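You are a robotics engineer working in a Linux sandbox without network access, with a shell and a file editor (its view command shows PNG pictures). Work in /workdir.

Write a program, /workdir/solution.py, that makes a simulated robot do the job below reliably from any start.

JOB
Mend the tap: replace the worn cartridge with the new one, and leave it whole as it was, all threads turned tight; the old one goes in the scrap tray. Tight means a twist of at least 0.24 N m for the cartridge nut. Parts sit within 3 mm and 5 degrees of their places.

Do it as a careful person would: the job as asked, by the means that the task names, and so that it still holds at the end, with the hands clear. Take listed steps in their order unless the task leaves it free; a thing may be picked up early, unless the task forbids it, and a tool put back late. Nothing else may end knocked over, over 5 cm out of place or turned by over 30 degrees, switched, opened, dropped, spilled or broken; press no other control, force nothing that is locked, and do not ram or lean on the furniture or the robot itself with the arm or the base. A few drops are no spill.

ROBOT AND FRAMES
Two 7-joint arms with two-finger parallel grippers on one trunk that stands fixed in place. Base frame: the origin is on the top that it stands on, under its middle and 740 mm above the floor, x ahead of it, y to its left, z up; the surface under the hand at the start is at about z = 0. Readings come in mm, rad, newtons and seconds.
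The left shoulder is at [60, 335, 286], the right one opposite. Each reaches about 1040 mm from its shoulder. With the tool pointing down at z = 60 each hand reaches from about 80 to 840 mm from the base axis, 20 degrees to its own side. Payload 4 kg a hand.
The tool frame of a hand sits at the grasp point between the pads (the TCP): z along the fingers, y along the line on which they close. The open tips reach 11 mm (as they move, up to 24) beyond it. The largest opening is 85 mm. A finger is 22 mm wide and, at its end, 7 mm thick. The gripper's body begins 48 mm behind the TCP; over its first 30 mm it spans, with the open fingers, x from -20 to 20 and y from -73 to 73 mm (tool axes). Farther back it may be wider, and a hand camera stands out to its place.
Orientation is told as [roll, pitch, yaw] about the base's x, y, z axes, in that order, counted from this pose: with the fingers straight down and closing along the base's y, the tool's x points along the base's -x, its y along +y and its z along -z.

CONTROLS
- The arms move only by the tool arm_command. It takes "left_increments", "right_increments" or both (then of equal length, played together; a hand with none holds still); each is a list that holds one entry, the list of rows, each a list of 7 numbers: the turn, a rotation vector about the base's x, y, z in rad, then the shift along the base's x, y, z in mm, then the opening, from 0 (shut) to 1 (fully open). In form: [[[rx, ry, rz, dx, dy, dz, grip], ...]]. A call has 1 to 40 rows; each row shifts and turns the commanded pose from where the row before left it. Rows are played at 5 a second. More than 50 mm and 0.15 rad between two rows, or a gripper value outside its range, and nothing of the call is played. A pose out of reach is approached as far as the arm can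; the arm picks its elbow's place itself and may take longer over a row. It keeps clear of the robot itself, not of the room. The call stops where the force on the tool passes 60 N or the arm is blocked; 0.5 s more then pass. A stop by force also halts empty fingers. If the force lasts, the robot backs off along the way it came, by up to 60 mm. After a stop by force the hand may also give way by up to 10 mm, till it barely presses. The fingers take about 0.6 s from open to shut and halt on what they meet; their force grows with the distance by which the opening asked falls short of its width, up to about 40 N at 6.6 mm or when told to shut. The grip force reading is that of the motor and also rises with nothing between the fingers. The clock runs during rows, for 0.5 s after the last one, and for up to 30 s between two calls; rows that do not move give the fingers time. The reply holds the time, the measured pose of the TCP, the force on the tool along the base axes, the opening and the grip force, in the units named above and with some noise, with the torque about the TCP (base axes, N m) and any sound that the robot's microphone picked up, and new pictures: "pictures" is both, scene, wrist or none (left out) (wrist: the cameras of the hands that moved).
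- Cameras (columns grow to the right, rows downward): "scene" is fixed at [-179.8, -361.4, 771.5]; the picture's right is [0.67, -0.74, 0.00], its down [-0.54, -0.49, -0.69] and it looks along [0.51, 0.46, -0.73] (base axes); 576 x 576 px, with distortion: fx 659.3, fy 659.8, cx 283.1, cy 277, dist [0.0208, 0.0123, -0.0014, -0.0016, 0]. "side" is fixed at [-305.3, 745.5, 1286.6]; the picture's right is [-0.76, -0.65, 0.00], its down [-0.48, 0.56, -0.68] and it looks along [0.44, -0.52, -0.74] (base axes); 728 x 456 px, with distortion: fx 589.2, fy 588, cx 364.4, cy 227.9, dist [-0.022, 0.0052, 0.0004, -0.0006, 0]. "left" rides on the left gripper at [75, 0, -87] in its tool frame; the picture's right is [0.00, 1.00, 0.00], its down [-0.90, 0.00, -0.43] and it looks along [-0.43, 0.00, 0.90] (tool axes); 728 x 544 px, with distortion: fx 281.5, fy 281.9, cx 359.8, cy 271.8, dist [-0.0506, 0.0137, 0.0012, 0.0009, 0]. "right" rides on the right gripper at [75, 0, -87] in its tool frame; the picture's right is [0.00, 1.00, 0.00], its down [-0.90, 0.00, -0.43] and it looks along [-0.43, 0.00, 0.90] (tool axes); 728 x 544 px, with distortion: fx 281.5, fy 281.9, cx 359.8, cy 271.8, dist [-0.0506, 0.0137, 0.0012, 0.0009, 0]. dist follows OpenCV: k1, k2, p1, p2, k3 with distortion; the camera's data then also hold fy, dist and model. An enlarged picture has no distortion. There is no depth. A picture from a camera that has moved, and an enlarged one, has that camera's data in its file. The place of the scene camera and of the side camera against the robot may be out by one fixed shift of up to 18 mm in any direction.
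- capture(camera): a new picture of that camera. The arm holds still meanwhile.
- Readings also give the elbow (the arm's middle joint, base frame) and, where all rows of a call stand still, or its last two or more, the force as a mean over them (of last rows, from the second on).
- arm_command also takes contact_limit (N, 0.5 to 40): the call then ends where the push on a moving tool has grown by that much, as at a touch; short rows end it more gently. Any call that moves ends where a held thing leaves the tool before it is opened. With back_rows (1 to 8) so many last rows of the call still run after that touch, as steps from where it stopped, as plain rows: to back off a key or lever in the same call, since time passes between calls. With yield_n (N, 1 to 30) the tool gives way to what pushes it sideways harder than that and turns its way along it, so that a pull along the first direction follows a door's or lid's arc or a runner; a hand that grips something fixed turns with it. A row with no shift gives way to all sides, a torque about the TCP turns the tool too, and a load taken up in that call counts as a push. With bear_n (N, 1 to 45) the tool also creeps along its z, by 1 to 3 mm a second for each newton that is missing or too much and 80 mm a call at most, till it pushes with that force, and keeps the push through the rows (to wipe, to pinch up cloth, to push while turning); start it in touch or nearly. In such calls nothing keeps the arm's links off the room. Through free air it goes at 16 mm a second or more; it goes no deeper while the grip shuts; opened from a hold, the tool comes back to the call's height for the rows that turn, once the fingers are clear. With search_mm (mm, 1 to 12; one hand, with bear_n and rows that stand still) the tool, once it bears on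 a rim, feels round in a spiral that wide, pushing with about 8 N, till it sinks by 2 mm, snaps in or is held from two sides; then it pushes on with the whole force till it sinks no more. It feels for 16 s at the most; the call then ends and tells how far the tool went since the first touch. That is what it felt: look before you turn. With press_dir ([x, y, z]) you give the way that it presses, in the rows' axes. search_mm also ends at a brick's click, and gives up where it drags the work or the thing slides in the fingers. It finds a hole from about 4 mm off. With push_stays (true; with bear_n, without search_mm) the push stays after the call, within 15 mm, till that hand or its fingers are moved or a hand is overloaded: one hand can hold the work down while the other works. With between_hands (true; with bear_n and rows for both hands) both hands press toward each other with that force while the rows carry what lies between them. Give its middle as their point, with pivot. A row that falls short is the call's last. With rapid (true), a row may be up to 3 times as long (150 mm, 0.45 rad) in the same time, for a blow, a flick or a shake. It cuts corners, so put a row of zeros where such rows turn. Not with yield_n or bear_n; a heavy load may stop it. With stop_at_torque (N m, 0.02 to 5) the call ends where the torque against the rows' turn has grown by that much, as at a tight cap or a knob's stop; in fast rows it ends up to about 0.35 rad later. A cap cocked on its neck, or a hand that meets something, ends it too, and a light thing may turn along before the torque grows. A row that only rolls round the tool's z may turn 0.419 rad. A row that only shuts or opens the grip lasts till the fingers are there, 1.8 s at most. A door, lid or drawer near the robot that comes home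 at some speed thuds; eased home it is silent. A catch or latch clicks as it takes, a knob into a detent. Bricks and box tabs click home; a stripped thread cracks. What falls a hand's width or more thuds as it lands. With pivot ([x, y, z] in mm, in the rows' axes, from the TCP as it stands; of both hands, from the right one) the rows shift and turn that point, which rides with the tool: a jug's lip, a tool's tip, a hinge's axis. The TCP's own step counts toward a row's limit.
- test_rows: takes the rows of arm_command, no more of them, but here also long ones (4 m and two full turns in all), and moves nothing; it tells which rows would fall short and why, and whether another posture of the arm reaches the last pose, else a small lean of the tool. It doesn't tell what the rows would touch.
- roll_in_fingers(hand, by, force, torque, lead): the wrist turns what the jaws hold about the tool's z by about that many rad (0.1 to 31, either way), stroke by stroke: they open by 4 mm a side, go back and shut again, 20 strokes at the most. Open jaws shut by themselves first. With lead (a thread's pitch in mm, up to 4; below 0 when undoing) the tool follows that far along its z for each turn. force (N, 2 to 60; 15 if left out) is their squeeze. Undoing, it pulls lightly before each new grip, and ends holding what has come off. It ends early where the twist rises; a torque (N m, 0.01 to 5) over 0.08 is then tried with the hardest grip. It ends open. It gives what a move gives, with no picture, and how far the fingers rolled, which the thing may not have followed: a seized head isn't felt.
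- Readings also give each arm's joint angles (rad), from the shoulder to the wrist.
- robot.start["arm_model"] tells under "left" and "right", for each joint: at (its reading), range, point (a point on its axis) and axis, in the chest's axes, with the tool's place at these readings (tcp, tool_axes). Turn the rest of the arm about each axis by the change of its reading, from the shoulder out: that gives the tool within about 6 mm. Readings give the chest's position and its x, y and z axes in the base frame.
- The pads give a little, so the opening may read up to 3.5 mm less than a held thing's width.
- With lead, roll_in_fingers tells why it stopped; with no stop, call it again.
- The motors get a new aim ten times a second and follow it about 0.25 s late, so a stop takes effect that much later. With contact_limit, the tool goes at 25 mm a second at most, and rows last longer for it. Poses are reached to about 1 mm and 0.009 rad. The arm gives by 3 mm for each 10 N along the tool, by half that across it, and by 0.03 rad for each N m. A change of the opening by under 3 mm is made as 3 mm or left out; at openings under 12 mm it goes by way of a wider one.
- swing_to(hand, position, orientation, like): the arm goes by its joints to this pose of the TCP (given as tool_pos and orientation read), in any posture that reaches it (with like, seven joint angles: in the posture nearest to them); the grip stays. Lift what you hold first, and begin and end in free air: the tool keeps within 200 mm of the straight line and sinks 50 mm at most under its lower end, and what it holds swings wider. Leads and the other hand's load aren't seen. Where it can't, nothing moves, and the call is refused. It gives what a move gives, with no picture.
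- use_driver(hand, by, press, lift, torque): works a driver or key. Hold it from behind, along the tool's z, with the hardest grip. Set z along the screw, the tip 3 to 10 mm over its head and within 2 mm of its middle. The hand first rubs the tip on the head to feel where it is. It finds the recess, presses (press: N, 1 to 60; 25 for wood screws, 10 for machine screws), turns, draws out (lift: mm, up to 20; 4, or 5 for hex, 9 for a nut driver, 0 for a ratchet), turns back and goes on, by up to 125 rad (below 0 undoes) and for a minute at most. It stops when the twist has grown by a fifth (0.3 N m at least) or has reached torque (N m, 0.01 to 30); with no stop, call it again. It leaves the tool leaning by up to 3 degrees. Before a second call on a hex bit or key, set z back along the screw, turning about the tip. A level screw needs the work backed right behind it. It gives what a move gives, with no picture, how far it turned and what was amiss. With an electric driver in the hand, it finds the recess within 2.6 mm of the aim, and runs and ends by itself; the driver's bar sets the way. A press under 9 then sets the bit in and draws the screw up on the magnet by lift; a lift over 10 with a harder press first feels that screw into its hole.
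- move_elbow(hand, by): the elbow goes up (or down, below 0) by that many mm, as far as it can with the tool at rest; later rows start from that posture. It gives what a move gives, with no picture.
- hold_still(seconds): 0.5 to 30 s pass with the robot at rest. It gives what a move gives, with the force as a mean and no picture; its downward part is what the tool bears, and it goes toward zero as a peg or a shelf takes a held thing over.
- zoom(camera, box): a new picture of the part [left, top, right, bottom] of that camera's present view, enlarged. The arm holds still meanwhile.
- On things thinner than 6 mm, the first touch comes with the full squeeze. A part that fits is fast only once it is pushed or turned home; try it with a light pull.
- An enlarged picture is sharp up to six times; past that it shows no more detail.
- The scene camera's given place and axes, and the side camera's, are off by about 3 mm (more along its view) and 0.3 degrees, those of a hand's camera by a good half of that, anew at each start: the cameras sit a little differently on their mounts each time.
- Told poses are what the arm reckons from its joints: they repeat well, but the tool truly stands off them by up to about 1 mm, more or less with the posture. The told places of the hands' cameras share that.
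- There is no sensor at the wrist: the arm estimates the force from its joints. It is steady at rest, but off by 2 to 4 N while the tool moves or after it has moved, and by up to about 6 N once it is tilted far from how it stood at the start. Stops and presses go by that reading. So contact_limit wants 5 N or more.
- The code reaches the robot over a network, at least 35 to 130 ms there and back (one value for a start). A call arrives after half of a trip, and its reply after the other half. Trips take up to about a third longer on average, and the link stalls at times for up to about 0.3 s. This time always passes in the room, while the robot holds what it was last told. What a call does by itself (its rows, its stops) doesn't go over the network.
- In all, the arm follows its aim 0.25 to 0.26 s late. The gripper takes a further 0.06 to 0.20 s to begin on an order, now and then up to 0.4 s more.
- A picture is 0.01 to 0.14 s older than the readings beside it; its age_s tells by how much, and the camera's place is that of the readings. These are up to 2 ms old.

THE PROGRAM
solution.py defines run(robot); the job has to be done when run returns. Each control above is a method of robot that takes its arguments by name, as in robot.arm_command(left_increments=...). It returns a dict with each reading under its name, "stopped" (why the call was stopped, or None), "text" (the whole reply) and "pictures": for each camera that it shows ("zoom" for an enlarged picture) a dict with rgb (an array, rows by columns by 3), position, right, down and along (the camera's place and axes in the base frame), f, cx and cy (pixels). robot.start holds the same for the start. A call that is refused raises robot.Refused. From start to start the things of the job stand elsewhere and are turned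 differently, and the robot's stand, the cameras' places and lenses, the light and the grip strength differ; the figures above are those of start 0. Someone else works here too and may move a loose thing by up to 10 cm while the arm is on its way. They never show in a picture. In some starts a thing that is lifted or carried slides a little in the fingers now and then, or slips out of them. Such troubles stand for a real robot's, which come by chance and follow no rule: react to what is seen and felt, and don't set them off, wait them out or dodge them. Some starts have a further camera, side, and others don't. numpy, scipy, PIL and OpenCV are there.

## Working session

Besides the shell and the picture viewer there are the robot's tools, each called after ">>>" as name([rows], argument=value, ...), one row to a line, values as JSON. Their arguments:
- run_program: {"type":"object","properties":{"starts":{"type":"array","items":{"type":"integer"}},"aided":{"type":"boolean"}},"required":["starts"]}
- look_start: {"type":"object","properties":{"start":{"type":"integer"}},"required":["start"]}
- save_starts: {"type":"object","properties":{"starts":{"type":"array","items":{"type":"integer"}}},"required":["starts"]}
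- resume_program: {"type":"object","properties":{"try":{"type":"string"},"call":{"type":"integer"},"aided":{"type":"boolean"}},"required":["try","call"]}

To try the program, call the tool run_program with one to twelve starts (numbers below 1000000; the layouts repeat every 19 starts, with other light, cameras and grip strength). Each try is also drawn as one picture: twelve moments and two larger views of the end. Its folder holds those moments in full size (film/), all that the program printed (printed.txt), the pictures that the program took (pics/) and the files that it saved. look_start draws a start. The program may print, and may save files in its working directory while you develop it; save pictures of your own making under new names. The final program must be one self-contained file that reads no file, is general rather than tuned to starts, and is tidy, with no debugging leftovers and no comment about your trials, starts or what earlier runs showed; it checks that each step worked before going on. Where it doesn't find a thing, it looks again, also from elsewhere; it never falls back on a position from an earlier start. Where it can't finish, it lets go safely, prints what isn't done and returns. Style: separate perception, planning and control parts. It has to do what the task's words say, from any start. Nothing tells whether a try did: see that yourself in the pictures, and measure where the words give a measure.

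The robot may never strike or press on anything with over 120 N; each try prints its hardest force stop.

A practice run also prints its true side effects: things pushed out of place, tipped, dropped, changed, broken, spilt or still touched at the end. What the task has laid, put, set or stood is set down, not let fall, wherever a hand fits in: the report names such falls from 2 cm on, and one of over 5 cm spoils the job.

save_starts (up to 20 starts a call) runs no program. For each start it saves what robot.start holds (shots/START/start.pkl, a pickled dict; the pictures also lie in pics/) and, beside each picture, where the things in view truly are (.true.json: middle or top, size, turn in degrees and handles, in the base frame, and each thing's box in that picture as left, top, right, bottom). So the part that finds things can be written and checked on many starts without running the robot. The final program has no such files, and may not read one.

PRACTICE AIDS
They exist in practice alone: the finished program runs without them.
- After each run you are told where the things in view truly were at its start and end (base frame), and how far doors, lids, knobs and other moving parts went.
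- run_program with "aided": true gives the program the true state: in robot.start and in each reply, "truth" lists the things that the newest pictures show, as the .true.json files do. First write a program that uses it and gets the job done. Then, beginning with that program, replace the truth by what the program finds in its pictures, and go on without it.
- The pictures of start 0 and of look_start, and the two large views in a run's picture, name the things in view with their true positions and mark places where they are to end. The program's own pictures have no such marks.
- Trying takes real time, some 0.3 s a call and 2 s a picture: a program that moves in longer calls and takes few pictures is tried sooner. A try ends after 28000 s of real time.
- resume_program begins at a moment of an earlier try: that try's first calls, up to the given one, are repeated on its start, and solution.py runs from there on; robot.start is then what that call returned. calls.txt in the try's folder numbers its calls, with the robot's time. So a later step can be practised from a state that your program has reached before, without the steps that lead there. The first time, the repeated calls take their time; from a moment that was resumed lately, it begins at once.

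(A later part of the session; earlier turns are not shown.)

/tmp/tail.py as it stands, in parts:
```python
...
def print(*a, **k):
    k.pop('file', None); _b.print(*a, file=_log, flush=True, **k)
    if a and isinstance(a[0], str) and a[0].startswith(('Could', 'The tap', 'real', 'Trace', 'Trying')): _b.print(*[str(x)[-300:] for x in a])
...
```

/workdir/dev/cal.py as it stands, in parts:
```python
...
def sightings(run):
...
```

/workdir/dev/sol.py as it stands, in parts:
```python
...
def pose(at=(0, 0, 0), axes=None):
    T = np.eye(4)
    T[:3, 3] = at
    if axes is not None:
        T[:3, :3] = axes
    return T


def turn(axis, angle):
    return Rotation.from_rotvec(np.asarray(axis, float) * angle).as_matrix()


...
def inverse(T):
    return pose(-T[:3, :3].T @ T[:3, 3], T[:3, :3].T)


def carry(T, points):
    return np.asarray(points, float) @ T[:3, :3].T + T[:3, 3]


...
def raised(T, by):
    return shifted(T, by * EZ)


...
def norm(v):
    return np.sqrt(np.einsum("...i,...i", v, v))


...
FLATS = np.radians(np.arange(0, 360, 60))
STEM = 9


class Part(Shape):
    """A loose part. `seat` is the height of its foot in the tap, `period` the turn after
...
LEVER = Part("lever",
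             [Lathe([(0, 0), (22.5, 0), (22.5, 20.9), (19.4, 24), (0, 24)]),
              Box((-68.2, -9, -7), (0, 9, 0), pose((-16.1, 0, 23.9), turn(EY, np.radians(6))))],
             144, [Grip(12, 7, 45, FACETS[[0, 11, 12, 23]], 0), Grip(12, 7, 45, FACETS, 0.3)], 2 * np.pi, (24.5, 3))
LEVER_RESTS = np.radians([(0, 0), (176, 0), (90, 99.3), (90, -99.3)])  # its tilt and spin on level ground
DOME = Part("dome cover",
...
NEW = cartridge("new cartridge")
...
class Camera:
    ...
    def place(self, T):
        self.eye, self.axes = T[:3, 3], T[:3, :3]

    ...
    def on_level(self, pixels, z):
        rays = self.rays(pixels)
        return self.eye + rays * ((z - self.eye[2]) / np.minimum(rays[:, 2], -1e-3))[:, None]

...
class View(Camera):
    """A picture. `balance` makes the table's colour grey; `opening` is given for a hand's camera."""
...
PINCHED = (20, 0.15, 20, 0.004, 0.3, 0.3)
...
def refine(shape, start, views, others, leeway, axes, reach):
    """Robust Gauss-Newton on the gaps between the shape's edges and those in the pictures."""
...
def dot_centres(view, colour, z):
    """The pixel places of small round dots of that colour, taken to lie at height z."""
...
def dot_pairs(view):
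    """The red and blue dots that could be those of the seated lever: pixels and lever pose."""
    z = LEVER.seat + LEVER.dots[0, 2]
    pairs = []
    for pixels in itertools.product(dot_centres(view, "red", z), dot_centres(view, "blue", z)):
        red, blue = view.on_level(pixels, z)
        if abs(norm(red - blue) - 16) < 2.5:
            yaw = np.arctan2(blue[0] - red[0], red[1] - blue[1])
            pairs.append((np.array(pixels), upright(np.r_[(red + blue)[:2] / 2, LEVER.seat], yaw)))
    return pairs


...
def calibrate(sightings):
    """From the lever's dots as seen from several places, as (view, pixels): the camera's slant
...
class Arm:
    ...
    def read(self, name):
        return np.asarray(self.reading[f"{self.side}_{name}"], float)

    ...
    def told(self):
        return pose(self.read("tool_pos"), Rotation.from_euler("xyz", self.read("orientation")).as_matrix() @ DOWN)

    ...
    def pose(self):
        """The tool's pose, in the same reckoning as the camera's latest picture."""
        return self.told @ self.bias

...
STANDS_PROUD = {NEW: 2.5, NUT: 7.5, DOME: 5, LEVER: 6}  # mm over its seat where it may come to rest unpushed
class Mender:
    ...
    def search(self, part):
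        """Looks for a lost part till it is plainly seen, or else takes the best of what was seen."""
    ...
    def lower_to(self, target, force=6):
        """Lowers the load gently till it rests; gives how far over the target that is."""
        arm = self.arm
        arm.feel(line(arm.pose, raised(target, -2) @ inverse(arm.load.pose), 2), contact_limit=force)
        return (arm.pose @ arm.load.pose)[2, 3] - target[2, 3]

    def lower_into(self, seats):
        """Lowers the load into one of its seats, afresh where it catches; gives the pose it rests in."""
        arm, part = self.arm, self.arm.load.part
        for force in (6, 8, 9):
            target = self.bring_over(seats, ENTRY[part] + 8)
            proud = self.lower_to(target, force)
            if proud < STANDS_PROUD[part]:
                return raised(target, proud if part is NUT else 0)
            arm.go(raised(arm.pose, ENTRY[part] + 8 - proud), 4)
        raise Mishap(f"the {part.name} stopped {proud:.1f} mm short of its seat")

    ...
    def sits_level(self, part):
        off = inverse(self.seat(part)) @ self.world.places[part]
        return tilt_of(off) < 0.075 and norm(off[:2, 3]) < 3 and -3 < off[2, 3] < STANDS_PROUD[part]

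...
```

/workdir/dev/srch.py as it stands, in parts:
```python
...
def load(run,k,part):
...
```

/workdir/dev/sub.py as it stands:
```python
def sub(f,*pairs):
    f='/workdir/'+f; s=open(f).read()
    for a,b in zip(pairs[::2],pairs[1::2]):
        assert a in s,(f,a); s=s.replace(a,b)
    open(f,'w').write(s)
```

View /workdir/dev/o.png

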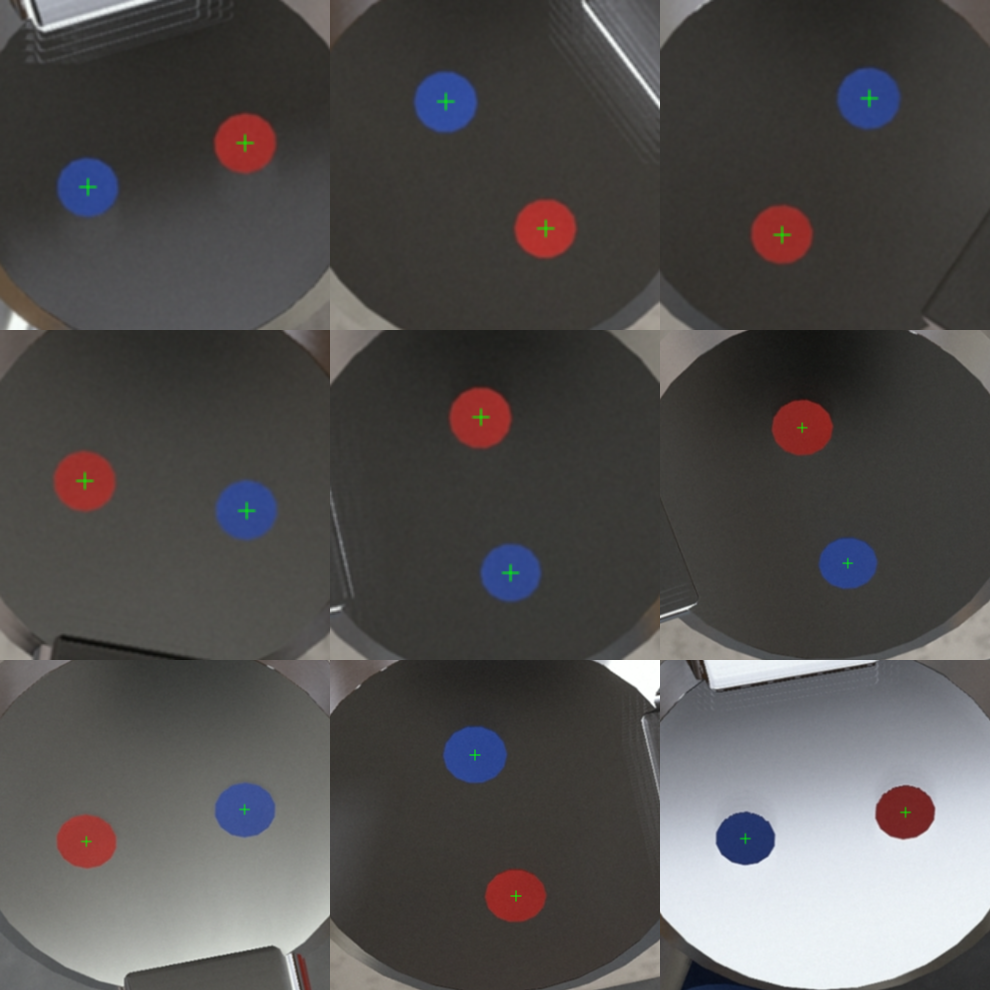

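```bash
cd /workdir; cat > dev/cal2.py <<'E'
import sys,json,glob,pickle; sys.path[:0]=['/workdir/dev','/workdir']
from cal import *
from multiprocessing import Pool
def one(d):
    try:
        L=open(d+'/log.txt').read()
        m=re.search(r"calibrate (\d+) \[(.*?)\]",L)
        if not m or 'survey' not in L: return None
        S=sightings(d.split('/')[-1])
        s=[]
        for v,p in S:
            if p:
                v.rgb=None; v.blurs={}; v.fingers=[]; s.append((v,p[0][0]))
        if len(s)<8: return None
        zs=[float(x) for x in re.findall(r"near NEW \(\S+ \S+ (\S+)\|",L) if 78<float(x)<95]
        return d,s,zs
    except Exception as e: print(d,e)
if __name__=='__main__':
    R=[r for r in Pool(6).map(one,sorted(glob.glob('/workdir/runs/0[3-6]*_start*'))) if r]
    pickle.dump(R,open('/workdir/dev/cal.pkl','wb'))
    for d,s,zs in R:
        slant,ax,mis=calibrate(s); ds=[]
        for v,px in s:
            v.place(v.told@slant); q=v.on_level(px,168.5); ds.append(norm(q[0]-q[1]))
        print(d[-12:],slant[:3,3],'%.2f'%mis,'hi %.3f lo %.3f sd %.3f'%(np.mean(ds[:5]),np.mean(ds[-4:]),np.std(ds[-4:])),np.array(zs[:1])-87)
E
nproc; python dev/cal2.py 2>&1 | tail -100
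```

```text
2
/workdir/runs/032_start51 [Errno 2] No such file or directory: '/workdir/runs/032_start51/pics/000_left.json'
/workdir/runs/032_start52 [Errno 2] No such file or directory: '/workdir/runs/032_start52/pics/000_right.json'
/workdir/runs/035_start50 [Errno 2] No such file or directory: '/workdir/runs/035_start50/pics/000_right.json'
/workdir/runs/035_start53 [Errno 2] No such file or directory: '/workdir/runs/035_start53/pics/000_left.json'
/workdir/runs/035_start54 [Errno 2] No such file or directory: '/workdir/runs/035_start54/pics/000_left.json'
/workdir/runs/035_start55 [Errno 2] No such file or directory: '/workdir/runs/035_start55/pics/000_left.json'
/workdir/runs/038_start68 [Errno 2] No such file or directory: '/workdir/runs/038_start68/pics/000_left.json'
/workdir/runs/038_start69 [Errno 2] No such file or directory: '/workdir/runs/038_start69/pics/000_right.json'
/workdir/runs/038_start70 [Errno 2] No such file or directory: '/workdir/runs/038_start70/pics/000_left.json'
/workdir/runs/038_start71 [Errno 2] No such file or directory: '/workdir/runs/038_start71/pics/000_right.json'
/workdir/runs/038_start72 [Errno 2] No such file or directory: '/workdir/runs/038_start72/pics/000_left.json'
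/workdir/runs/036_start62 [Errno 2] No such file or directory: '/workdir/runs/036_start62/pics/000_left.json'
/workdir/runs/036_start63 [Errno 2] No such file or directory: '/workdir/runs/036_start63/pics/000_left.json'
/workdir/runs/036_start64 [Errno 2] No such file or directory: '/workdir/runs/036_start64/pics/000_left.json'
/workdir/runs/036_start65 [Errno 2] No such file or directory: '/workdir/runs/036_start65/pics/000_left.json'
/workdir/runs/038_start66 [Errno 2] No such file or directory: '/workdir/runs/038_start66/pics/000_left.json'
/workdir/runs/038_start67 [Errno 2] No such file or directory: '/workdir/runs/038_start67/pics/000_left.json'
/workdir/runs/032_start39 [Errno 2] No such file or directory: '/workdir/runs/032_start39/pics/000_right.json'
/workdir/runs/032_start41 [Errno 2] No such file or directory: '/workdir/runs/032_start41/pics/000_right.json'
/workdir/runs/032_start45 [Errno 2] No such file or directory: '/workdir/runs/032_start45/pics/000_left.json'
/workdir/runs/032_start46 [Errno 2] No such file or directory: '/workdir/runs/032_start46/pics/000_right.json'
/workdir/runs/032_start50 [Errno 2] No such file or directory: '/workdir/runs/032_start50/pics/000_right.json'
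/030_start15 [ 1.59  1.24 -0.04] 0.11 hi 16.081 lo 16.122 sd 0.032 [0.27]
/030_start19 [-0.81  0.83  1.05] 0.11 hi 16.089 lo 16.122 sd 0.030 [0.14]
/030_start24 [ 1.81  2.09 -1.19] 0.18 hi 16.054 lo 16.080 sd 0.025 [0.28]
/030_start26 [-0.99 -2.45  2.2 ] 0.16 hi 16.064 lo 16.106 sd 0.030 [-0.23]
/030_start27 [-1.1  -1.82  0.49] 0.12 hi 16.105 lo 16.138 sd 0.039 [0.04]
/030_start28 [1.18 2.53 1.42] 0.12 hi 16.068 lo 16.096 sd 0.018 [-0.02]
/031_start38 [ 1.26  0.97 -0.74] 0.14 hi 16.011 lo 15.995 sd 0.024 [-1.02]
/031_start39 [0.02 3.03 0.47] 0.09 hi 16.051 lo 16.066 sd 0.025 [-0.31]
/031_start40 [-1.01  1.02  0.24] 0.14 hi 16.040 lo 16.068 sd 0.006 [-0.28]
/031_start41 [ 2.29 -1.61 -0.96] 0.07 hi 15.914 lo 15.843 sd 0.009 [-1.8]
/031_start42 [-0.37  0.71 -0.36] 0.15 hi 16.016 lo 16.004 sd 0.032 [-0.99]
/031_start44 [ 0.09  0.59 -0.24] 0.10 hi 15.968 lo 15.943 sd 0.031 [-1.66]
/031_start48 [-1.03 -1.91  1.48] 0.12 hi 16.040 lo 16.058 sd 0.013 [-0.37]
/044_start73 [-1.06  2.13 -0.69] 0.29 hi 15.898 lo 15.791 sd 0.052 [-2.74]
/044_start74 [ 0.13  1.02 -1.93] 0.11 hi 15.967 lo 15.926 sd 0.022 [-1.73]
/044_start75 [-0.2  -0.18 -1.49] 0.12 hi 15.897 lo 15.796 sd 0.007 [-2.5]
/044_start76 [-0.64  0.82  0.09] 0.11 hi 16.046 lo 16.064 sd 0.026 [-0.39]
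/044_start77 [-0.12 -1.26  0.09] 0.25 hi 15.991 lo 15.961 sd 0.084 [-1.39]
/044_start78 [ 0.19 -1.69 -0.36] 0.13 hi 15.906 lo 15.852 sd 0.038 [-2.29]
/044_start79 [-0.77  1.51 -2.09] 0.16 hi 16.012 lo 16.009 sd 0.021 [-0.44]
/049_start80 [-1.03  0.3  -1.66] 0.11 hi 15.984 lo 15.947 sd 0.021 [-1.27]
/049_start81 [-0.19  0.66  0.15] 0.11 hi 16.024 lo 16.024 sd 0.018 [-0.38]
/049_start82 [-0.47  1.85 -2.12] 0.12 hi 15.975 lo 15.976 sd 0.018 [-1.28]
/049_start83 [0.5  1.94 1.16] 0.07 hi 16.027 lo 16.028 sd 0.025 [-0.68]
/049_start84 [-1.14 -0.33  2.02] 0.10 hi 16.159 lo 16.228 sd 0.033 [1.53]
/049_start85 [-3.23  0.84  0.22] 0.13 hi 15.997 lo 15.989 sd 0.019 [-0.93]
/049_start86 [-0.05  0.39 -0.7 ] 0.18 hi 16.029 lo 16.026 sd 0.025 [-0.93]
/050_start87 [-0.29  1.83  0.14] 0.14 hi 16.038 lo 16.040 sd 0.019 [-0.01]
/050_start88 [0.05 0.31 0.04] 0.12 hi 16.034 lo 16.025 sd 0.015 [-0.25]
/050_start89 [-1.25  0.99  0.27] 0.14 hi 16.012 lo 15.999 sd 0.042 [-0.76]
/050_start91 [0.88 0.66 0.93] 0.09 hi 16.119 lo 16.201 sd 0.036 [0.88]
/050_start92 [-0.94 -1.46  0.77] 0.13 hi 16.043 lo 16.058 sd 0.010 [-0.43]
/050_start93 [-0.21  1.27 -0.11] 0.11 hi 16.064 lo 16.080 sd 0.018 [-0.16]
/051_start71 [ 0.32 -2.35 -0.16] 0.13 hi 16.013 lo 16.000 sd 0.032 [-0.86]
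/051_start90 [1.09 0.12 3.66] 0.13 hi 16.085 lo 16.149 sd 0.023 [0.29]
/051_start94 [-0.63 -0.68  1.55] 0.12 hi 16.069 lo 16.089 sd 0.033 [0.05]
/051_start95 [-0.23 -1.04  1.54] 0.12 hi 16.031 lo 16.025 sd 0.029 [-0.54]
/051_start96 [-0.2   0.61  1.14] 0.17 hi 16.108 lo 16.149 sd 0.038 [0.41]
/051_start97 [-1.91 -0.92  2.99] 0.07 hi 16.042 lo 16.061 sd 0.024 [-0.09]
/051_start98 [0.89 0.46 2.23] 0.18 hi 16.099 lo 16.148 sd 0.014 [0.13]
052_start100 [ 0.4   0.89 -0.45] 0.13 hi 15.984 lo 15.962 sd 0.007 [-1.42]
052_start101 [-0.19  0.2   1.03] 0.14 hi 15.998 lo 15.996 sd 0.030 [-1.29]
052_start102 [ 0.34 -0.67  0.14] 0.09 hi 15.898 lo 15.822 sd 0.023 [-2.72]
052_start103 [ 0.12  1.53 -0.43] 0.13 hi 16.025 lo 16.015 sd 0.033 [-0.81]
052_start104 [-1.28 -0.33  5.85] 0.11 hi 16.073 lo 16.114 sd 0.046 [0.]
052_start105 [-0.18  1.25 -0.61] 0.19 hi 15.949 lo 15.716 sd 0.275 [-2.13]
/052_start99 [ 0.81 -0.32 -0.46] 0.16 hi 16.045 lo 16.067 sd 0.035 [-0.42]
053_start106 [-0.78  1.17  0.74] 0.24 hi 15.920 lo 15.837 sd 0.025 [-2.44]
053_start107 [-0.99  0.66 -3.48] 0.13 hi 16.074 lo 16.079 sd 0.028 [-0.23]
053_start108 [-0.37 -1.01  1.17] 0.12 hi 16.067 lo 16.121 sd 0.023 [-0.22]
053_start109 [3.49 1.67 1.47] 0.07 hi 15.958 lo 15.914 sd 0.017 [-1.47]
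053_start110 [1.99 0.34 1.19] 0.09 hi 15.989 lo 15.972 sd 0.018 [-1.38]
053_start111 [-0.84  0.15  2.73] 0.15 hi 16.173 lo 16.275 sd 0.022 [1.33]
053_start112 [ 1.52  0.37 -0.99] 0.08 hi 16.010 lo 15.968 sd 0.025 [-0.82]
s/054_start0 [ 0.67  1.3  -0.51] 0.12 hi 16.048 lo 16.065 sd 0.024 []
/054_start12 [-0.54  1.79 -0.28] 0.11 hi 15.942 lo 15.875 sd 0.018 []
s/054_start3 [0.48 0.31 1.28] 0.11 hi 15.960 lo 15.918 sd 0.017 []
s/054_start8 [-0.05 -1.82 -0.5 ] 0.13 hi 15.917 lo 15.827 sd 0.021 []
061_start127 [-0.38 -0.75  0.97] 0.08 hi 16.068 lo 16.128 sd 0.053 [-0.16]
061_start128 [-1.46 -2.14  0.38] 0.14 hi 16.080 lo 16.104 sd 0.029 [0.14]
061_start129 [-0.03 -0.86  2.44] 0.11 hi 15.991 lo 15.945 sd 0.015 [-0.94]
061_start130 [ 0.43  1.57 -2.83] 0.12 hi 15.897 lo 15.816 sd 0.017 [-2.16]
061_start131 [-1.17 -0.77  4.05] 0.31 hi 15.821 lo 15.723 sd 0.050 [-3.77]
061_start132 [ 0.63 -0.48 -0.71] 0.12 hi 16.049 lo 16.058 sd 0.024 [0.27]
061_start133 [ 2.37 -1.07 -1.27] 0.11 hi 16.008 lo 15.989 sd 0.007 [-0.95]
```

```bash
cd /workdir; cat > dev/cal3.py <<'E'
import sys,json,glob,pickle; sys.path[:0]=['/workdir/dev','/workdir']
from cal import *
R=pickle.load(open('/workdir/dev/cal.pkl','rb'))
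def cal(sightings,sp,sig,z):
    def slant_of(x): return pose(x[:3], turn(x[3:6], 1))
    def dots(x):
        for view,_ in sightings: view.place(view.told @ slant_of(x))
        return np.array([view.on_level(pixels,z)[:,:2] for view,pixels in sightings])
    def res(x):
        d=dots(x)
        return np.r_[(d.reshape(-1,4)-x[6:]).ravel()/0.15,(norm(d[:,0]-d[:,1])-sp)/sig,x[:3]/2,x[3:6]/0.004]
    guess=np.r_[np.zeros(6),dots(np.zeros(6))[0].ravel()]
    x=least_squares(res,guess,loss='soft_l1').x
    return slant_of(x),(x[6:8]+x[8:])/2,np.sqrt(np.mean((dots(x).reshape(-1,4)-x[6:])**2))
recs={}
for d,s,zs in R:
    if not zs: continue
    L=open(d+'/log.txt').read()
    n=[int(a) for a,z in re.findall(r"#(\d+) near NEW \(\S+ \S+ (\S+)\|",L) if 78<float(z)<95][0]
    try: r=pickle.load(open(d+'/f%02d.pkl'%n,'rb'))
    except Exception: continue
    recs[d]=r
print(len(recs))
for name,args in (('old',(16,1e3,168.5)),('16',(16,.03,168.5)),('16.03',(16.03,.03,168.5)),('169',(16,.03,169.0))):
    out=[]
    for d,s,zs in R:
        if d not in recs: continue
        slant,ax,mis=cal(s,*args); r=recs[d]; v=r['views'][0]
        V=View(dict(v['picture'],rgb=cv2.imdecode(v['jpg'],1)),slant,v['balance'],v['opening'])
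        T0=(V.told@slant)@inverse(V.told@v['slant'])@r['result'][0]
        off=V.hand[:3,:3].T@(carry(T0,(0,0,45))-np.r_[ax,87+45])
        out.append(np.r_[off,slant[:3,3],mis])
        if '131' in d: print('   131:',out[-1])
    out=np.array(out); print(name,'mean',out.mean(0),'sd',out.std(0),'max',np.abs(out).max(0))
E
python dev/cal3.py
```

```text
61
   131: [-1.21 -0.22  3.77 -1.17 -0.77  4.05  0.31]
old mean [ 0.28 -0.03  0.73 -0.05  0.24  0.37  0.13] sd [0.49 0.24 1.   1.13 1.26 1.62 0.05] max [1.21 0.57 3.77 3.49 3.03 5.85 0.31]
   131: [-0.06 -0.18  1.29 -1.07 -1.47  1.31  0.31]
16 mean [ 0.19 -0.02  0.9  -0.05  0.33  0.57  0.13] sd [0.33 0.24 0.24 1.12 1.29 2.18 0.05] max [0.86 0.59 1.29 3.5  3.27 6.88 0.31]
   131: [ 0.09 -0.17  0.97 -1.07 -1.57  0.96  0.31]
16.03 mean [ 0.33 -0.03  0.59 -0.05  0.22  0.22  0.13] sd [0.34 0.24 0.23 1.13 1.29 2.19 0.05] max [1.01 0.59 0.97 3.51 3.17 6.52 0.31]
   131: [-0.06 -0.18  0.79 -1.07 -1.25  0.86  0.31]
169 mean [ 0.19 -0.02  0.41 -0.05  0.54  0.12  0.13] sd [0.34 0.24 0.24 1.12 1.29 2.18 0.05] max [0.86 0.59 0.79 3.49 3.48 6.43 0.31]
```

```bash
cd /workdir; cat > dev/cal4.py <<'E'
import sys,json,glob,pickle; sys.path[:0]=['/workdir/dev','/workdir']
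from cal import *
import sol
fs=sorted(glob.glob('/workdir/runs/0[56]*/f0[345]_held_LEVER.jpg'))[::3]
out=[]
for f in fs:
    r=pickle.load(open(f.replace('_held_LEVER.jpg','.pkl'),'rb')); v=r['views'][0]
    V=View(dict(v['picture'],rgb=cv2.imdecode(v['jpg'],1)),v['slant'],v['balance'],v['opening'])
    row=[]
    for h in (24.2,24.5,24.75,25,25.3):
        P_=Part('lever',LEVER.solids,144,LEVER.grips,2*np.pi,(h,3))
        row.append(refine(P_,r['result'][0],[V],[],PINCHED,V.hand[:3,:3],1.5).support)
    out.append(row)
print(len(out),np.round(np.mean(out,0)*1000))
E
python dev/cal4.py; grep -n "dots" src/*.py | cut -c1-150
```

```text
36 [669. 666. 658. 647. 637.]
src/15_things.py:3:# points along -x and the red dots lie toward +y. A seated part has the same axes.
src/15_things.py:16:    which its outline repeats, and `dots` the (height, radius) of its red and blue dot."""
src/15_things.py:18:    def __init__(self, name, solids, seat, grips, period, dots=None):
src/15_things.py:19:        self.dots = None if dots is None else np.array([(0, 8, dots[0]), (0, -8, dots[0])])
src/15_things.py:20:        super().__init__(solids, [] if dots is None else [(centre, dots[1]) for centre in self.dots])
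src/25_fit.py:129:def spun_to_dots(part, T, views, others):
src/25_fit.py:130:    """The pose turned about its own axis so that its dots lie on the red and the blue one."""
src/25_fit.py:132:    dots = np.array([carry(S, part.dots) for S in spins])
src/25_fit.py:136:            size = 1.2 * view.scale(dots[0, k])
src/25_fit.py:138:            score += sample(tint, view.project(dots[:, k])) * ~view.hidden(dots[:, k], [(part, T), *others])
src/25_fit.py:148:        return refine(shape, spun_to_dots(shape, best.pose, views, others), views, others, leeway, axes, 1.5)
src/25_fit.py:185:    if view.opening < STEM + 2:  # the pads lie flat on the square stem, and may hide the dots
src/30_find.py:6:    """The pixel places of small round dots of that colour, taken to lie at height z."""
src/30_find.py:20:    """The red and blue dots that could be those of the seated lever: pixels and lever pose."""
src/30_find.py:21:    z = LEVER.seat + LEVER.dots[0, 2]
src/30_find.py:32:    """The tap's frame: a pair of dots with the slab under it. None if there is none."""
src/30_find.py:201:    """From the lever's dots as seen from several places, as (view, pixels): the camera's slant
src/30_find.py:202:    on its mount, the point midway between the dots, and the misfit in mm."""
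src/30_find.py:203:    z = LEVER.seat + LEVER.dots[0, 2]
src/60_task.py:12:MOST_SKEW = {NEW: 6.5, LEVER: 2.3}   # degrees; the cartridge's pegs keep it nearer than its dots can show
src/60_task.py:195:        dots, which tell how the camera sits on the hand and just where the tap's axis is."""
src/60_task.py:197:        dots = carry(self.seat(LEVER), LEVER.dots.mean(0))
src/60_task.py:203:            goal = arm.reach.over(np.r_[dots[:2], z], first * roll)
src/60_task.py:212:            view = arm.look_at(dots, 25)
src/60_task.py:215:            raise Mishap("the lever's dots don't show")
src/60_task.py:218:            raise Mishap("the views of the lever's dots disagree")
src/60_task.py:661:    if part.dots is not None:
```

```bash
cd /workdir; cat > dev/lt.py <<'E'
import glob,re,numpy as np
out=[]
for d in sorted(glob.glob('/workdir/runs/0[3-6]*_start*')):
    try: L=open(d+'/log.txt').read()
    except: continue
    m=re.search(r"== step 4 done.*?(== step 5 done|$)",L,re.S)
    if not m: continue
    s=m.group(0)
    zs=[float(x) for x in re.findall(r"near NEW \(\S+ \S+ (\S+)\|",s) if 78<float(x)<95]
    lt=[float(a) for a,z in re.findall(r"lower_to (\S+) \(\S+ \S+ (\S+)\|",s) if float(z)>70]
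    if zs: print(d[-12:],'bias %.1f'%(zs[-1]-87),lt)
E
python dev/lt.py | tail -75
```

```text
/032_start41 bias -1.5 [30.0, -1.14]
/032_start45 bias -0.7 [-1.52]
/032_start46 bias -1.2 [-0.36]
/032_start50 bias -0.6 [-1.32]
/032_start51 bias -1.2 [-0.92]
/032_start52 bias -0.8 [1.5]
/035_start50 bias -1.0 [-0.92]
/035_start53 bias -2.9 [27.17, -0.5, 28.85, -2.0]
/035_start54 bias -1.0 [-1.86]
/035_start55 bias -2.3 [0.22]
/035_start56 bias -1.5 [-1.14]
/035_start57 bias -1.7 [-2.42]
/035_start58 bias -0.5 [-1.43]
/036_start59 bias -0.2 [-0.43]
/036_start60 bias 0.7 [1.55]
/036_start61 bias 0.2 [-0.99]
/036_start62 bias -1.8 [-1.47]
/036_start63 bias -0.4 [29.68, -0.87]
/036_start64 bias -1.6 [-0.23]
/036_start65 bias -1.4 [28.83, -2.4, -1.36]
/038_start66 bias 0.5 [2.61, -0.26]
/038_start67 bias -0.3 [29.65, -1.14]
/038_start68 bias -0.4 [-1.43]
/038_start69 bias 1.2 [0.97]
/038_start70 bias -1.0 [29.16, 0.54]
/038_start71 bias -1.0 [-1.08]
/038_start72 bias 0.3 [-1.51]
/044_start73 bias -2.7 [-2.14]
/044_start74 bias -1.7 [-1.72]
/044_start75 bias -2.5 [1.78]
/044_start76 bias -0.4 [29.78, -1.15]
/044_start77 bias -1.4 [29.42, -1.83]
/044_start78 bias -2.3 [-2.06]
/044_start79 bias -0.4 [-1.07]
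/049_start80 bias -1.3 [-1.91]
/049_start81 bias -0.4 [-1.27]
/049_start82 bias -1.3 [-1.45]
/049_start83 bias -0.7 [-0.96]
/049_start84 bias 1.5 [0.3]
/049_start85 bias -0.9 [-1.88]
/049_start86 bias -0.9 [-2.05]
/050_start87 bias -0.0 [-1.17]
/050_start88 bias -0.2 [29.64, -1.58]
/050_start89 bias -0.8 [-0.66]
/050_start91 bias 0.9 [0.02]
/050_start92 bias -0.4 [-1.05]
/050_start93 bias -0.2 [3.23, 2.72, 2.78, -1.01]
/051_start71 bias -0.9 [28.94, -2.18]
/051_start90 bias 0.3 [2.17]
/051_start94 bias 0.0 [-0.36]
/051_start95 bias -0.5 [-0.24]
/051_start96 bias 0.4 [-0.37]
/051_start97 bias -0.1 [-0.9]
/051_start98 bias 0.1 [0.11]
052_start100 bias -1.4 [-2.02]
052_start101 bias -1.3 [29.11, -0.85]
052_start102 bias -2.7 [-2.33]
052_start103 bias -0.8 [29.06, -0.46]
052_start104 bias 0.0 [-0.56]
052_start105 bias -2.1 [28.57, 0.76]
/052_start99 bias -0.4 [-1.08]
053_start106 bias -2.4 [28.4, -1.8]
053_start107 bias -0.2 [-0.96]
053_start108 bias -0.2 [-1.02]
053_start109 bias -1.5 [28.05, 28.28, 0.05]
053_start110 bias -1.4 [-1.92]
053_start111 bias 1.3 [0.39]
053_start112 bias -0.8 [-0.71]
061_start127 bias -0.2 [-1.12]
061_start128 bias 0.1 [2.17]
061_start129 bias -0.9 [-1.91]
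061_start130 bias -2.2 [-0.32]
061_start131 bias -3.3 [27.76, -1.09, 27.41, -2.82, -1.76, 28.74, -0.07, 28.39, -0.73, 27.81, 28.58, 28.26, 27.5, 26.33, 27.22, 26.94, 26.98, 27.22]
061_start132 bias 0.3 [29.72, -1.08]
061_start133 bias -1.0 [-0.31]
```

```bash
cd /workdir; cat > dev/lt2.py <<'E'
import glob,re,numpy as np
for k,name,seat in ((5,'NUT',6.5),(6,'DOME',5),(7,'LEVER',6)):
  n=0; print(name)
  for d in sorted(glob.glob('/workdir/runs/0[3-6]*_start*')):
    try: L=open(d+'/log.txt').read()
    except: continue
    m=re.search(r"== step %d done.*?(== step %d done|$)"%(k,k+1),L,re.S)
    if not m: continue
    s=m.group(0); n+=1
    lt=[float(a) for a,z in re.findall(r"lower_to (\S+) \(\S+ \S+ (\S+)\|",s) if float(z)>70]
    if len(lt)>1: print('  ',d[-12:],lt)
  print(n)
E
python dev/lt2.py; grep -h "stop_at_torque': 0.65" runs/061*/log.txt | cut -c1-250
```

```text
NUT
   /035_start56 [12.63, 4.09]
   053_start106 [12.66, 3.07]
88
DOME
   /050_start88 [1.69, 1.32]
87
LEVER
   /031_start44 [8.64, 0.62]
   /035_start57 [9.09, 0.12]
   /038_start70 [9.31, 0.81]
   /043_start60 [-2.04, 2.34]
   /044_start73 [7.71, 7.55, -0.59]
   /050_start88 [2.22, 1.75]
   /051_start71 [9.42, 0.78]
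   052_start101 [8.62, 0.66]
   052_start105 [9.16, 7.38, 0.67]
   053_start107 [2.05, 2.24]
   053_start108 [2.17, 1.99]
   061_start130 [6.83, 7.61, -0.53]
87
    t397 l arm_ {'stop_at_torque': 0.65} (320.82 119.67 155.25|y-85.8 t0.2) w34.1 F[1.6 1.  0. ] q[ 1.02  0.28  0.42  2.11 -0.16  0.78 -2.15] stopped in row 5 (left hand): the torque grew by the amount asked; the commanded pose is now the mea 
    t570 r arm_ {'stop_at_torque': 0.65} (352.94 -184.18 150.65|y-44.2 t0.3) w34.0 F[-1.8 -0.4  4. ] q[ 0.41  0.28 -0.05  2.11  0.02  0.76  1.89] stopped in row 3 (right hand): the torque grew by the amount asked; the commanded pose is now the me 
    t409 l arm_ {'stop_at_torque': 0.65} (319.33 120.78 150.97|y-100.2 t0.3) w34.0 F[-0.6 -0.9 -2.4] q[ 0.83  0.29  0.19  2.1  -0.08  0.76 -1.98] stopped in row 3 (left hand): the torque grew by the amount asked; the commanded pose is now the mea 
    t408 l arm_ {'stop_at_torque': 0.65} (320.17 20.69 151.05|y-141.9 t0.2) w33.8 F[-2.   0.6 -0.9] q[ 1.32  0.46  0.63  1.9  -0.34  0.89 -1.19] stopped in row 3 (left hand): the torque grew by the amount asked; the commanded pose is now the mea 
    t432 r arm_ {'stop_at_torque': 0.65} (353.75 -184.47 153.82|y-36.5 t0.3) w34.1 F[ 0.8 -0.6 -2.6] q[ 0.01  0.32 -0.56  2.1   0.25  0.77  1.78] stopped in row 3 (right hand): the torque grew by the amount asked; the commanded pose is now the me 
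    t567 l arm_ {'stop_at_torque': 0.65} (321.12 20.56 151.01|y-143.9 t0.2) w34.1 F[ 0.9 -0.7 -0.3] q[ 1.21  0.44  0.48  1.9  -0.27  0.86 -1.23] stopped in row 3 (left hand): the torque grew by the amount asked; the commanded pose is now the mea 
```

```bash
cd /workdir; cat > dev/e1.py <<'E'
import sys; sys.path[:0]=['/workdir/dev']
from sub import sub
sub('src/30_find.py','''    on its mount, the point midway between the dots, and the misfit in mm."""
    z = LEVER.seat + LEVER.dots[0, 2]

    def slant_of(x):
        return pose(x[:3], turn(x[3:6], 1))

    def misfits(x):
        rows = []
        for view, pixels in sightings:
            view.place(view.told @ slant_of(x))
            rows.append(view.on_level(pixels, z)[:, :2].ravel() - x[6:])
        return np.concatenate(rows)

    first, pixels = sightings[0]
    guess = np.r_[np.zeros(6), first.on_level(pixels, z)[:, :2].ravel()]
    x = least_squares(lambda x: np.r_[misfits(x) / 0.15, x[:3] / 2, x[3:6] / 0.004], guess, loss="soft_l1").x
    return slant_of(x), (x[6:8] + x[8:]) / 2, np.sqrt(np.mean(misfits(x) ** 2))
''','''    on its mount, the point midway between the dots, and the misfit in mm. All views have to put
    the dots in one place, and their known spacing tells how far away they are."""
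    def slant_of(x):
        return pose(x[:3], turn(x[3:6], 1))

    def dots_seen(x):
        for view, _ in sightings:
            view.place(view.told @ slant_of(x))
        return np.array([view.on_level(pixels, LEVER_DOTS_Z)[:, :2].ravel() for view, pixels in sightings])

    def misfits(x):
        dots = dots_seen(x)
        spacings = norm(dots[:, :2] - dots[:, 2:])
        return np.r_[(dots - x[6:]).ravel() / 0.15, (spacings - DOT_SPACING) / 0.03, x[:3] / 2, x[3:6] / 0.004]

    x = least_squares(misfits, np.r_[np.zeros(6), dots_seen(np.zeros(6))[0]], loss="soft_l1").x
    return slant_of(x), (x[6:8] + x[8:]) / 2, np.sqrt(np.mean((dots_seen(x) - x[6:]) ** 2))
''',
'''    z = LEVER.seat + LEVER.dots[0, 2]
    pairs = []
    for pixels in itertools.product(dot_centres(view, "red", z), dot_centres(view, "blue", z)):
        red, blue = view.on_level(pixels, z)
        if abs(norm(red - blue) - 16) < 2.5:''','''    pairs = []
    for pixels in itertools.product(*(dot_centres(view, colour, LEVER_DOTS_Z) for colour in ("red", "blue"))):
        red, blue = view.on_level(pixels, LEVER_DOTS_Z)
        if abs(norm(red - blue) - DOT_SPACING) < 2.5:''')
sub('src/15_things.py','STEM = 9\n','STEM = 9\nDOT_SPACING = 16\n',
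'np.array([(0, 8, dots[0]), (0, -8, dots[0])])','np.array([(0, s * DOT_SPACING / 2, dots[0]) for s in (1, -1)])',
'LEVER_RESTS = ','LEVER_DOTS_Z = 169  # over the table, on the whole tap\nLEVER_RESTS = ')
sub('src/60_task.py','''            proud = self.lower_to(target, force)
            if proud < STANDS_PROUD[part]:
''','''            proud = self.lower_to(target, force)
            if proud >= STANDS_PROUD[part]:  # a chamfer's sideways nudge stops the hand, too
                proud = self.lower_to(raised(arm.pose @ arm.load.pose, -proud), force)
            if proud < STANDS_PROUD[part]:
''','and -3 < off[2, 3] <','and -5 < off[2, 3] <')
E
python dev/e1.py; ./build.sh; python dev/cal.py 061_start131 | head -4; python dev/cal.py 052_start105;  awk 'length>120' dev/sol.py
```

```text
[-1.07 -1.25  0.86] [320.58 -79.03] 0.31212403911053677
[-0.11  8.04 -0.02 -7.97] dist 16.00
[-0.27  7.88 -0.22 -8.1 ] dist 15.99
[ 0.08  8.15  0.14 -7.87] dist 16.03
[-0.2   1.13 -2.2 ] [319.89 220.59] 0.18324553730014986
[ 0.14  8.16  0.14 -7.89] dist 16.05
[ 0.16  8.02  0.19 -8.01] dist 16.03
[-0.13  7.92 -0.1  -8.12] dist 16.04
[-0.    8.22  0.03 -7.82] dist 16.03
[-0.12  8.27 -0.06 -7.82] dist 16.10
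[-0.12  7.71 -0.07 -8.36] dist 16.07
[-0.27  7.74 -0.24 -8.3 ] dist 16.04
[-0.09  7.63 -0.05 -8.42] dist 16.05
[ 0.23  7.78  0.41 -7.62] dist 15.40
```

>>> run_program(starts=[131,134,135,136,137,138,139])

```text
start 131: the program ran to its end; ended at 613 s after 394 calls; force stops 0; side effects: none; picture: runs/062_start131/film.png
truly, at the start (base frame, mm): new cartridge middle [441.0, -120.0, 34.0], turned -93.0 degrees; dome cover middle [320.0, -80.0, 134.0], turned -90.0 degrees; tap lever middle [289.0, -80.0, 160.0], turned -90.0 degrees; scrap top [181.0, -165.0, 4.0], turned -88.0 degrees; leaflet middle [616.0, 118.0, 133.0], turned -84.0 degrees; scrap tray middle [181.0, -165.0, 15.0], turned -88.0 degrees
truly, at the end (base frame, mm): new cartridge middle [320.0, -80.0, 121.0], turned -89.0 degrees; dome cover middle [320.0, -80.0, 134.0], turned -96.0 degrees; tap lever middle [289.0, -79.0, 160.0], turned -91.0 degrees; worn cartridge middle [181.0, -168.0, 38.0], turned -90.0 degrees; scrap top [182.0, -165.0, 4.0], turned -88.0 degrees; scrap tray middle [182.0, -165.0, 15.0], turned -88.0 degrees; leaflet middle [616.0, 118.0, 133.0], turned -84.0 degrees
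Trying again: the dome cover has slipped out of the fingers.
Trying again: the cartridge nut has slipped out of the fingers.
Trying again: the dome cover has slipped out of the fingers.
The tap is mended.
real 920s cpu 35s calls 275 mem 460 MB

start 134: the program ran to its end; ended at 565 s after 356 calls; force stops 0; side effects: none; picture: runs/062_start134/film.png
truly, at the start (base frame, mm): new cartridge middle [299.0, -90.0, 34.0], turned -72.0 degrees; dome cover middle [320.0, 120.0, 134.0], turned -90.0 degrees; tap lever middle [289.0, 120.0, 160.0], turned -90.0 degrees; scrap top [179.0, 18.0, 4.0], turned -92.0 degrees
truly, at the end (base frame, mm): new cartridge middle [320.0, 120.0, 121.0], turned -92.0 degrees; dome cover middle [320.0, 120.0, 134.0], turned -41.0 degrees; tap lever middle [289.0, 121.0, 160.0], turned -91.0 degrees; worn cartridge middle [179.0, 19.0, 38.0], turned -90.0 degrees; scrap top [179.0, 18.0, 4.0], turned -92.0 degrees; scrap tray middle [179.0, 18.0, 15.0], turned -92.0 degrees; leaflet middle [585.0, 349.0, 133.0], turned -90.0 degrees
Trying again: the dome cover has slipped out of the fingers.
The tap is mended.
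real 870s cpu 32s calls 254 mem 467 MB

start 135: the program ran to its end; ended at 524 s after 338 calls; force stops 0; side effects: none; picture: runs/062_start135/film.png
truly, at the start (base frame, mm): new cartridge middle [555.0, -47.0, 34.0], turned 108.0 degrees; dome cover middle [320.0, 120.0, 134.0], turned -90.0 degrees; tap lever middle [289.0, 120.0, 160.0], turned -90.0 degrees; scrap top [188.0, -75.0, 4.0], turned -111.0 degrees; leaflet middle [650.0, 306.0, 133.0], turned -85.0 degrees
truly, at the end (base frame, mm): new cartridge middle [320.0, 120.0, 121.0], turned -89.0 degrees; dome cover middle [320.0, 120.0, 134.0], turned -91.0 degrees; tap lever middle [289.0, 121.0, 160.0], turned -91.0 degrees; worn cartridge middle [187.0, -75.0, 38.0], turned -66.0 degrees; scrap top [188.0, -75.0, 4.0], turned -111.0 degrees; scrap tray middle [188.0, -75.0, 15.0], turned -111.0 degrees; leaflet middle [650.0, 306.0, 133.0], turned -85.0 degrees
The tap is mended.
real 817s cpu 27s calls 251 mem 436 MB

start 136: the program ran to its end; ended at 484 s after 325 calls; force stops 0; side effects: none; picture: runs/062_start136/film.png
truly, at the start (base frame, mm): new cartridge middle [441.0, -275.0, 34.0], turned 19.0 degrees; dome cover middle [354.0, -184.0, 134.0], turned -45.0 degrees; tap lever middle [331.0, -206.0, 160.0], turned -45.0 degrees; scrap top [264.0, -486.0, 4.0], turned -63.0 degrees; leaflet middle [390.0, 123.0, 133.0], turned -31.0 degrees; scrap tray middle [264.0, -486.0, 15.0], turned -63.0 degrees
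truly, at the end (base frame, mm): new cartridge middle [354.0, -184.0, 121.0], turned -45.0 degrees; dome cover middle [354.0, -184.0, 134.0], turned -45.0 degrees; tap lever middle [331.0, -206.0, 160.0], turned -46.0 degrees; worn cartridge middle [267.0, -487.0, 38.0], turned -61.0 degrees; scrap top [264.0, -486.0, 4.0], turned -63.0 degrees; leaflet middle [390.0, 123.0, 133.0], turned -31.0 degrees; scrap tray middle [264.0, -486.0, 15.0], turned -63.0 degrees
The tap is mended.
real 736s cpu 29s calls 240 mem 481 MB

start 137: the program ran to its end; ended at 536 s after 328 calls; force stops 0; side effects: none; picture: runs/062_start137/film.png
truly, at the start (base frame, mm): new cartridge middle [499.0, -266.0, 34.0], turned 74.0 degrees; dome cover middle [270.0, -30.0, 134.0], turned -90.0 degrees; tap lever middle [239.0, -30.0, 160.0], turned -90.0 degrees; scrap top [53.0, -142.0, 4.0], turned -105.0 degrees; leaflet middle [582.0, 164.0, 133.0], turned -79.0 degrees; pine offcut middle [610.0, -390.0, 10.0], turned -91.0 degrees
truly, at the end (base frame, mm): new cartridge middle [270.0, -29.0, 121.0], turned -90.0 degrees; dome cover middle [270.0, -30.0, 134.0], turned -90.0 degrees; tap lever middle [239.0, -29.0, 160.0], turned -91.0 degrees; worn cartridge middle [52.0, -138.0, 38.0], turned -53.0 degrees; scrap top [53.0, -142.0, 4.0], turned -105.0 degrees; scrap tray middle [53.0, -142.0, 15.0], turned -105.0 degrees; leaflet middle [582.0, 164.0, 133.0], turned -79.0 degrees
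The tap is mended.
real 800s cpu 31s calls 242 mem 466 MB

start 138: the program ran to its end; ended at 470 s after 329 calls; force stops 0; side effects: none; picture: runs/062_start138/film.png
truly, at the start (base frame, mm): new cartridge middle [339.0, -117.0, 34.0], turned 54.0 degrees; dome cover middle [320.0, 20.0, 134.0], turned -90.0 degrees; tap lever middle [289.0, 20.0, 160.0], turned -90.0 degrees; scrap top [149.0, -21.0, 4.0], turned -72.0 degrees; leaflet middle [575.0, 222.0, 133.0], turned -98.0 degrees; pine offcut middle [660.0, -340.0, 10.0], turned -91.0 degrees
truly, at the end (base frame, mm): new cartridge middle [320.0, 20.0, 121.0], turned -91.0 degrees; dome cover middle [320.0, 20.0, 134.0], turned -90.0 degrees; tap lever middle [289.0, 20.0, 160.0], turned -90.0 degrees; worn cartridge middle [149.0, -22.0, 38.0], turned -118.0 degrees; scrap top [149.0, -21.0, 4.0], turned -72.0 degrees; scrap tray middle [149.0, -21.0, 15.0], turned -72.0 degrees; leaflet middle [575.0, 222.0, 133.0], turned -98.0 degrees
The tap is mended.
real 723s cpu 28s calls 242 mem 461 MB

start 139: the program ran to its end; ended at 629 s after 399 calls; force stops 0; side effects: none; picture: runs/062_start139/film.png
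truly, at the start (base frame, mm): new cartridge middle [272.0, -8.0, 34.0], turned -170.0 degrees; dome cover middle [320.0, 120.0, 134.0], turned -90.0 degrees; tap lever middle [289.0, 120.0, 160.0], turned -90.0 degrees; scrap top [194.0, -139.0, 4.0], turned -63.0 degrees; leaflet middle [563.0, 340.0, 133.0], turned -83.0 degrees; scrap tray middle [194.0, -139.0, 15.0], turned -63.0 degrees
truly, at the end (base frame, mm): new cartridge middle [320.0, 120.0, 121.0], turned -91.0 degrees; cartridge nut middle [320.0, 120.0, 130.0], turned 1.0 degrees; dome cover middle [320.0, 120.0, 134.0], turned -97.0 degrees; tap lever middle [289.0, 120.0, 160.0], turned -91.0 degrees; worn cartridge middle [193.0, -140.0, 38.0], turned -106.0 degrees; scrap top [194.0, -139.0, 4.0], turned -63.0 degrees; leaflet middle [563.0, 340.0, 133.0], turned -83.0 degrees; scrap tray middle [194.0, -139.0, 15.0], turned -63.0 degrees
Trying again: the fingers did not close on the cartridge nut as they should.
Trying again: the dome cover can't be put there as it is held.
The tap is mended.
real 971s cpu 39s calls 277 mem 463 MB
```

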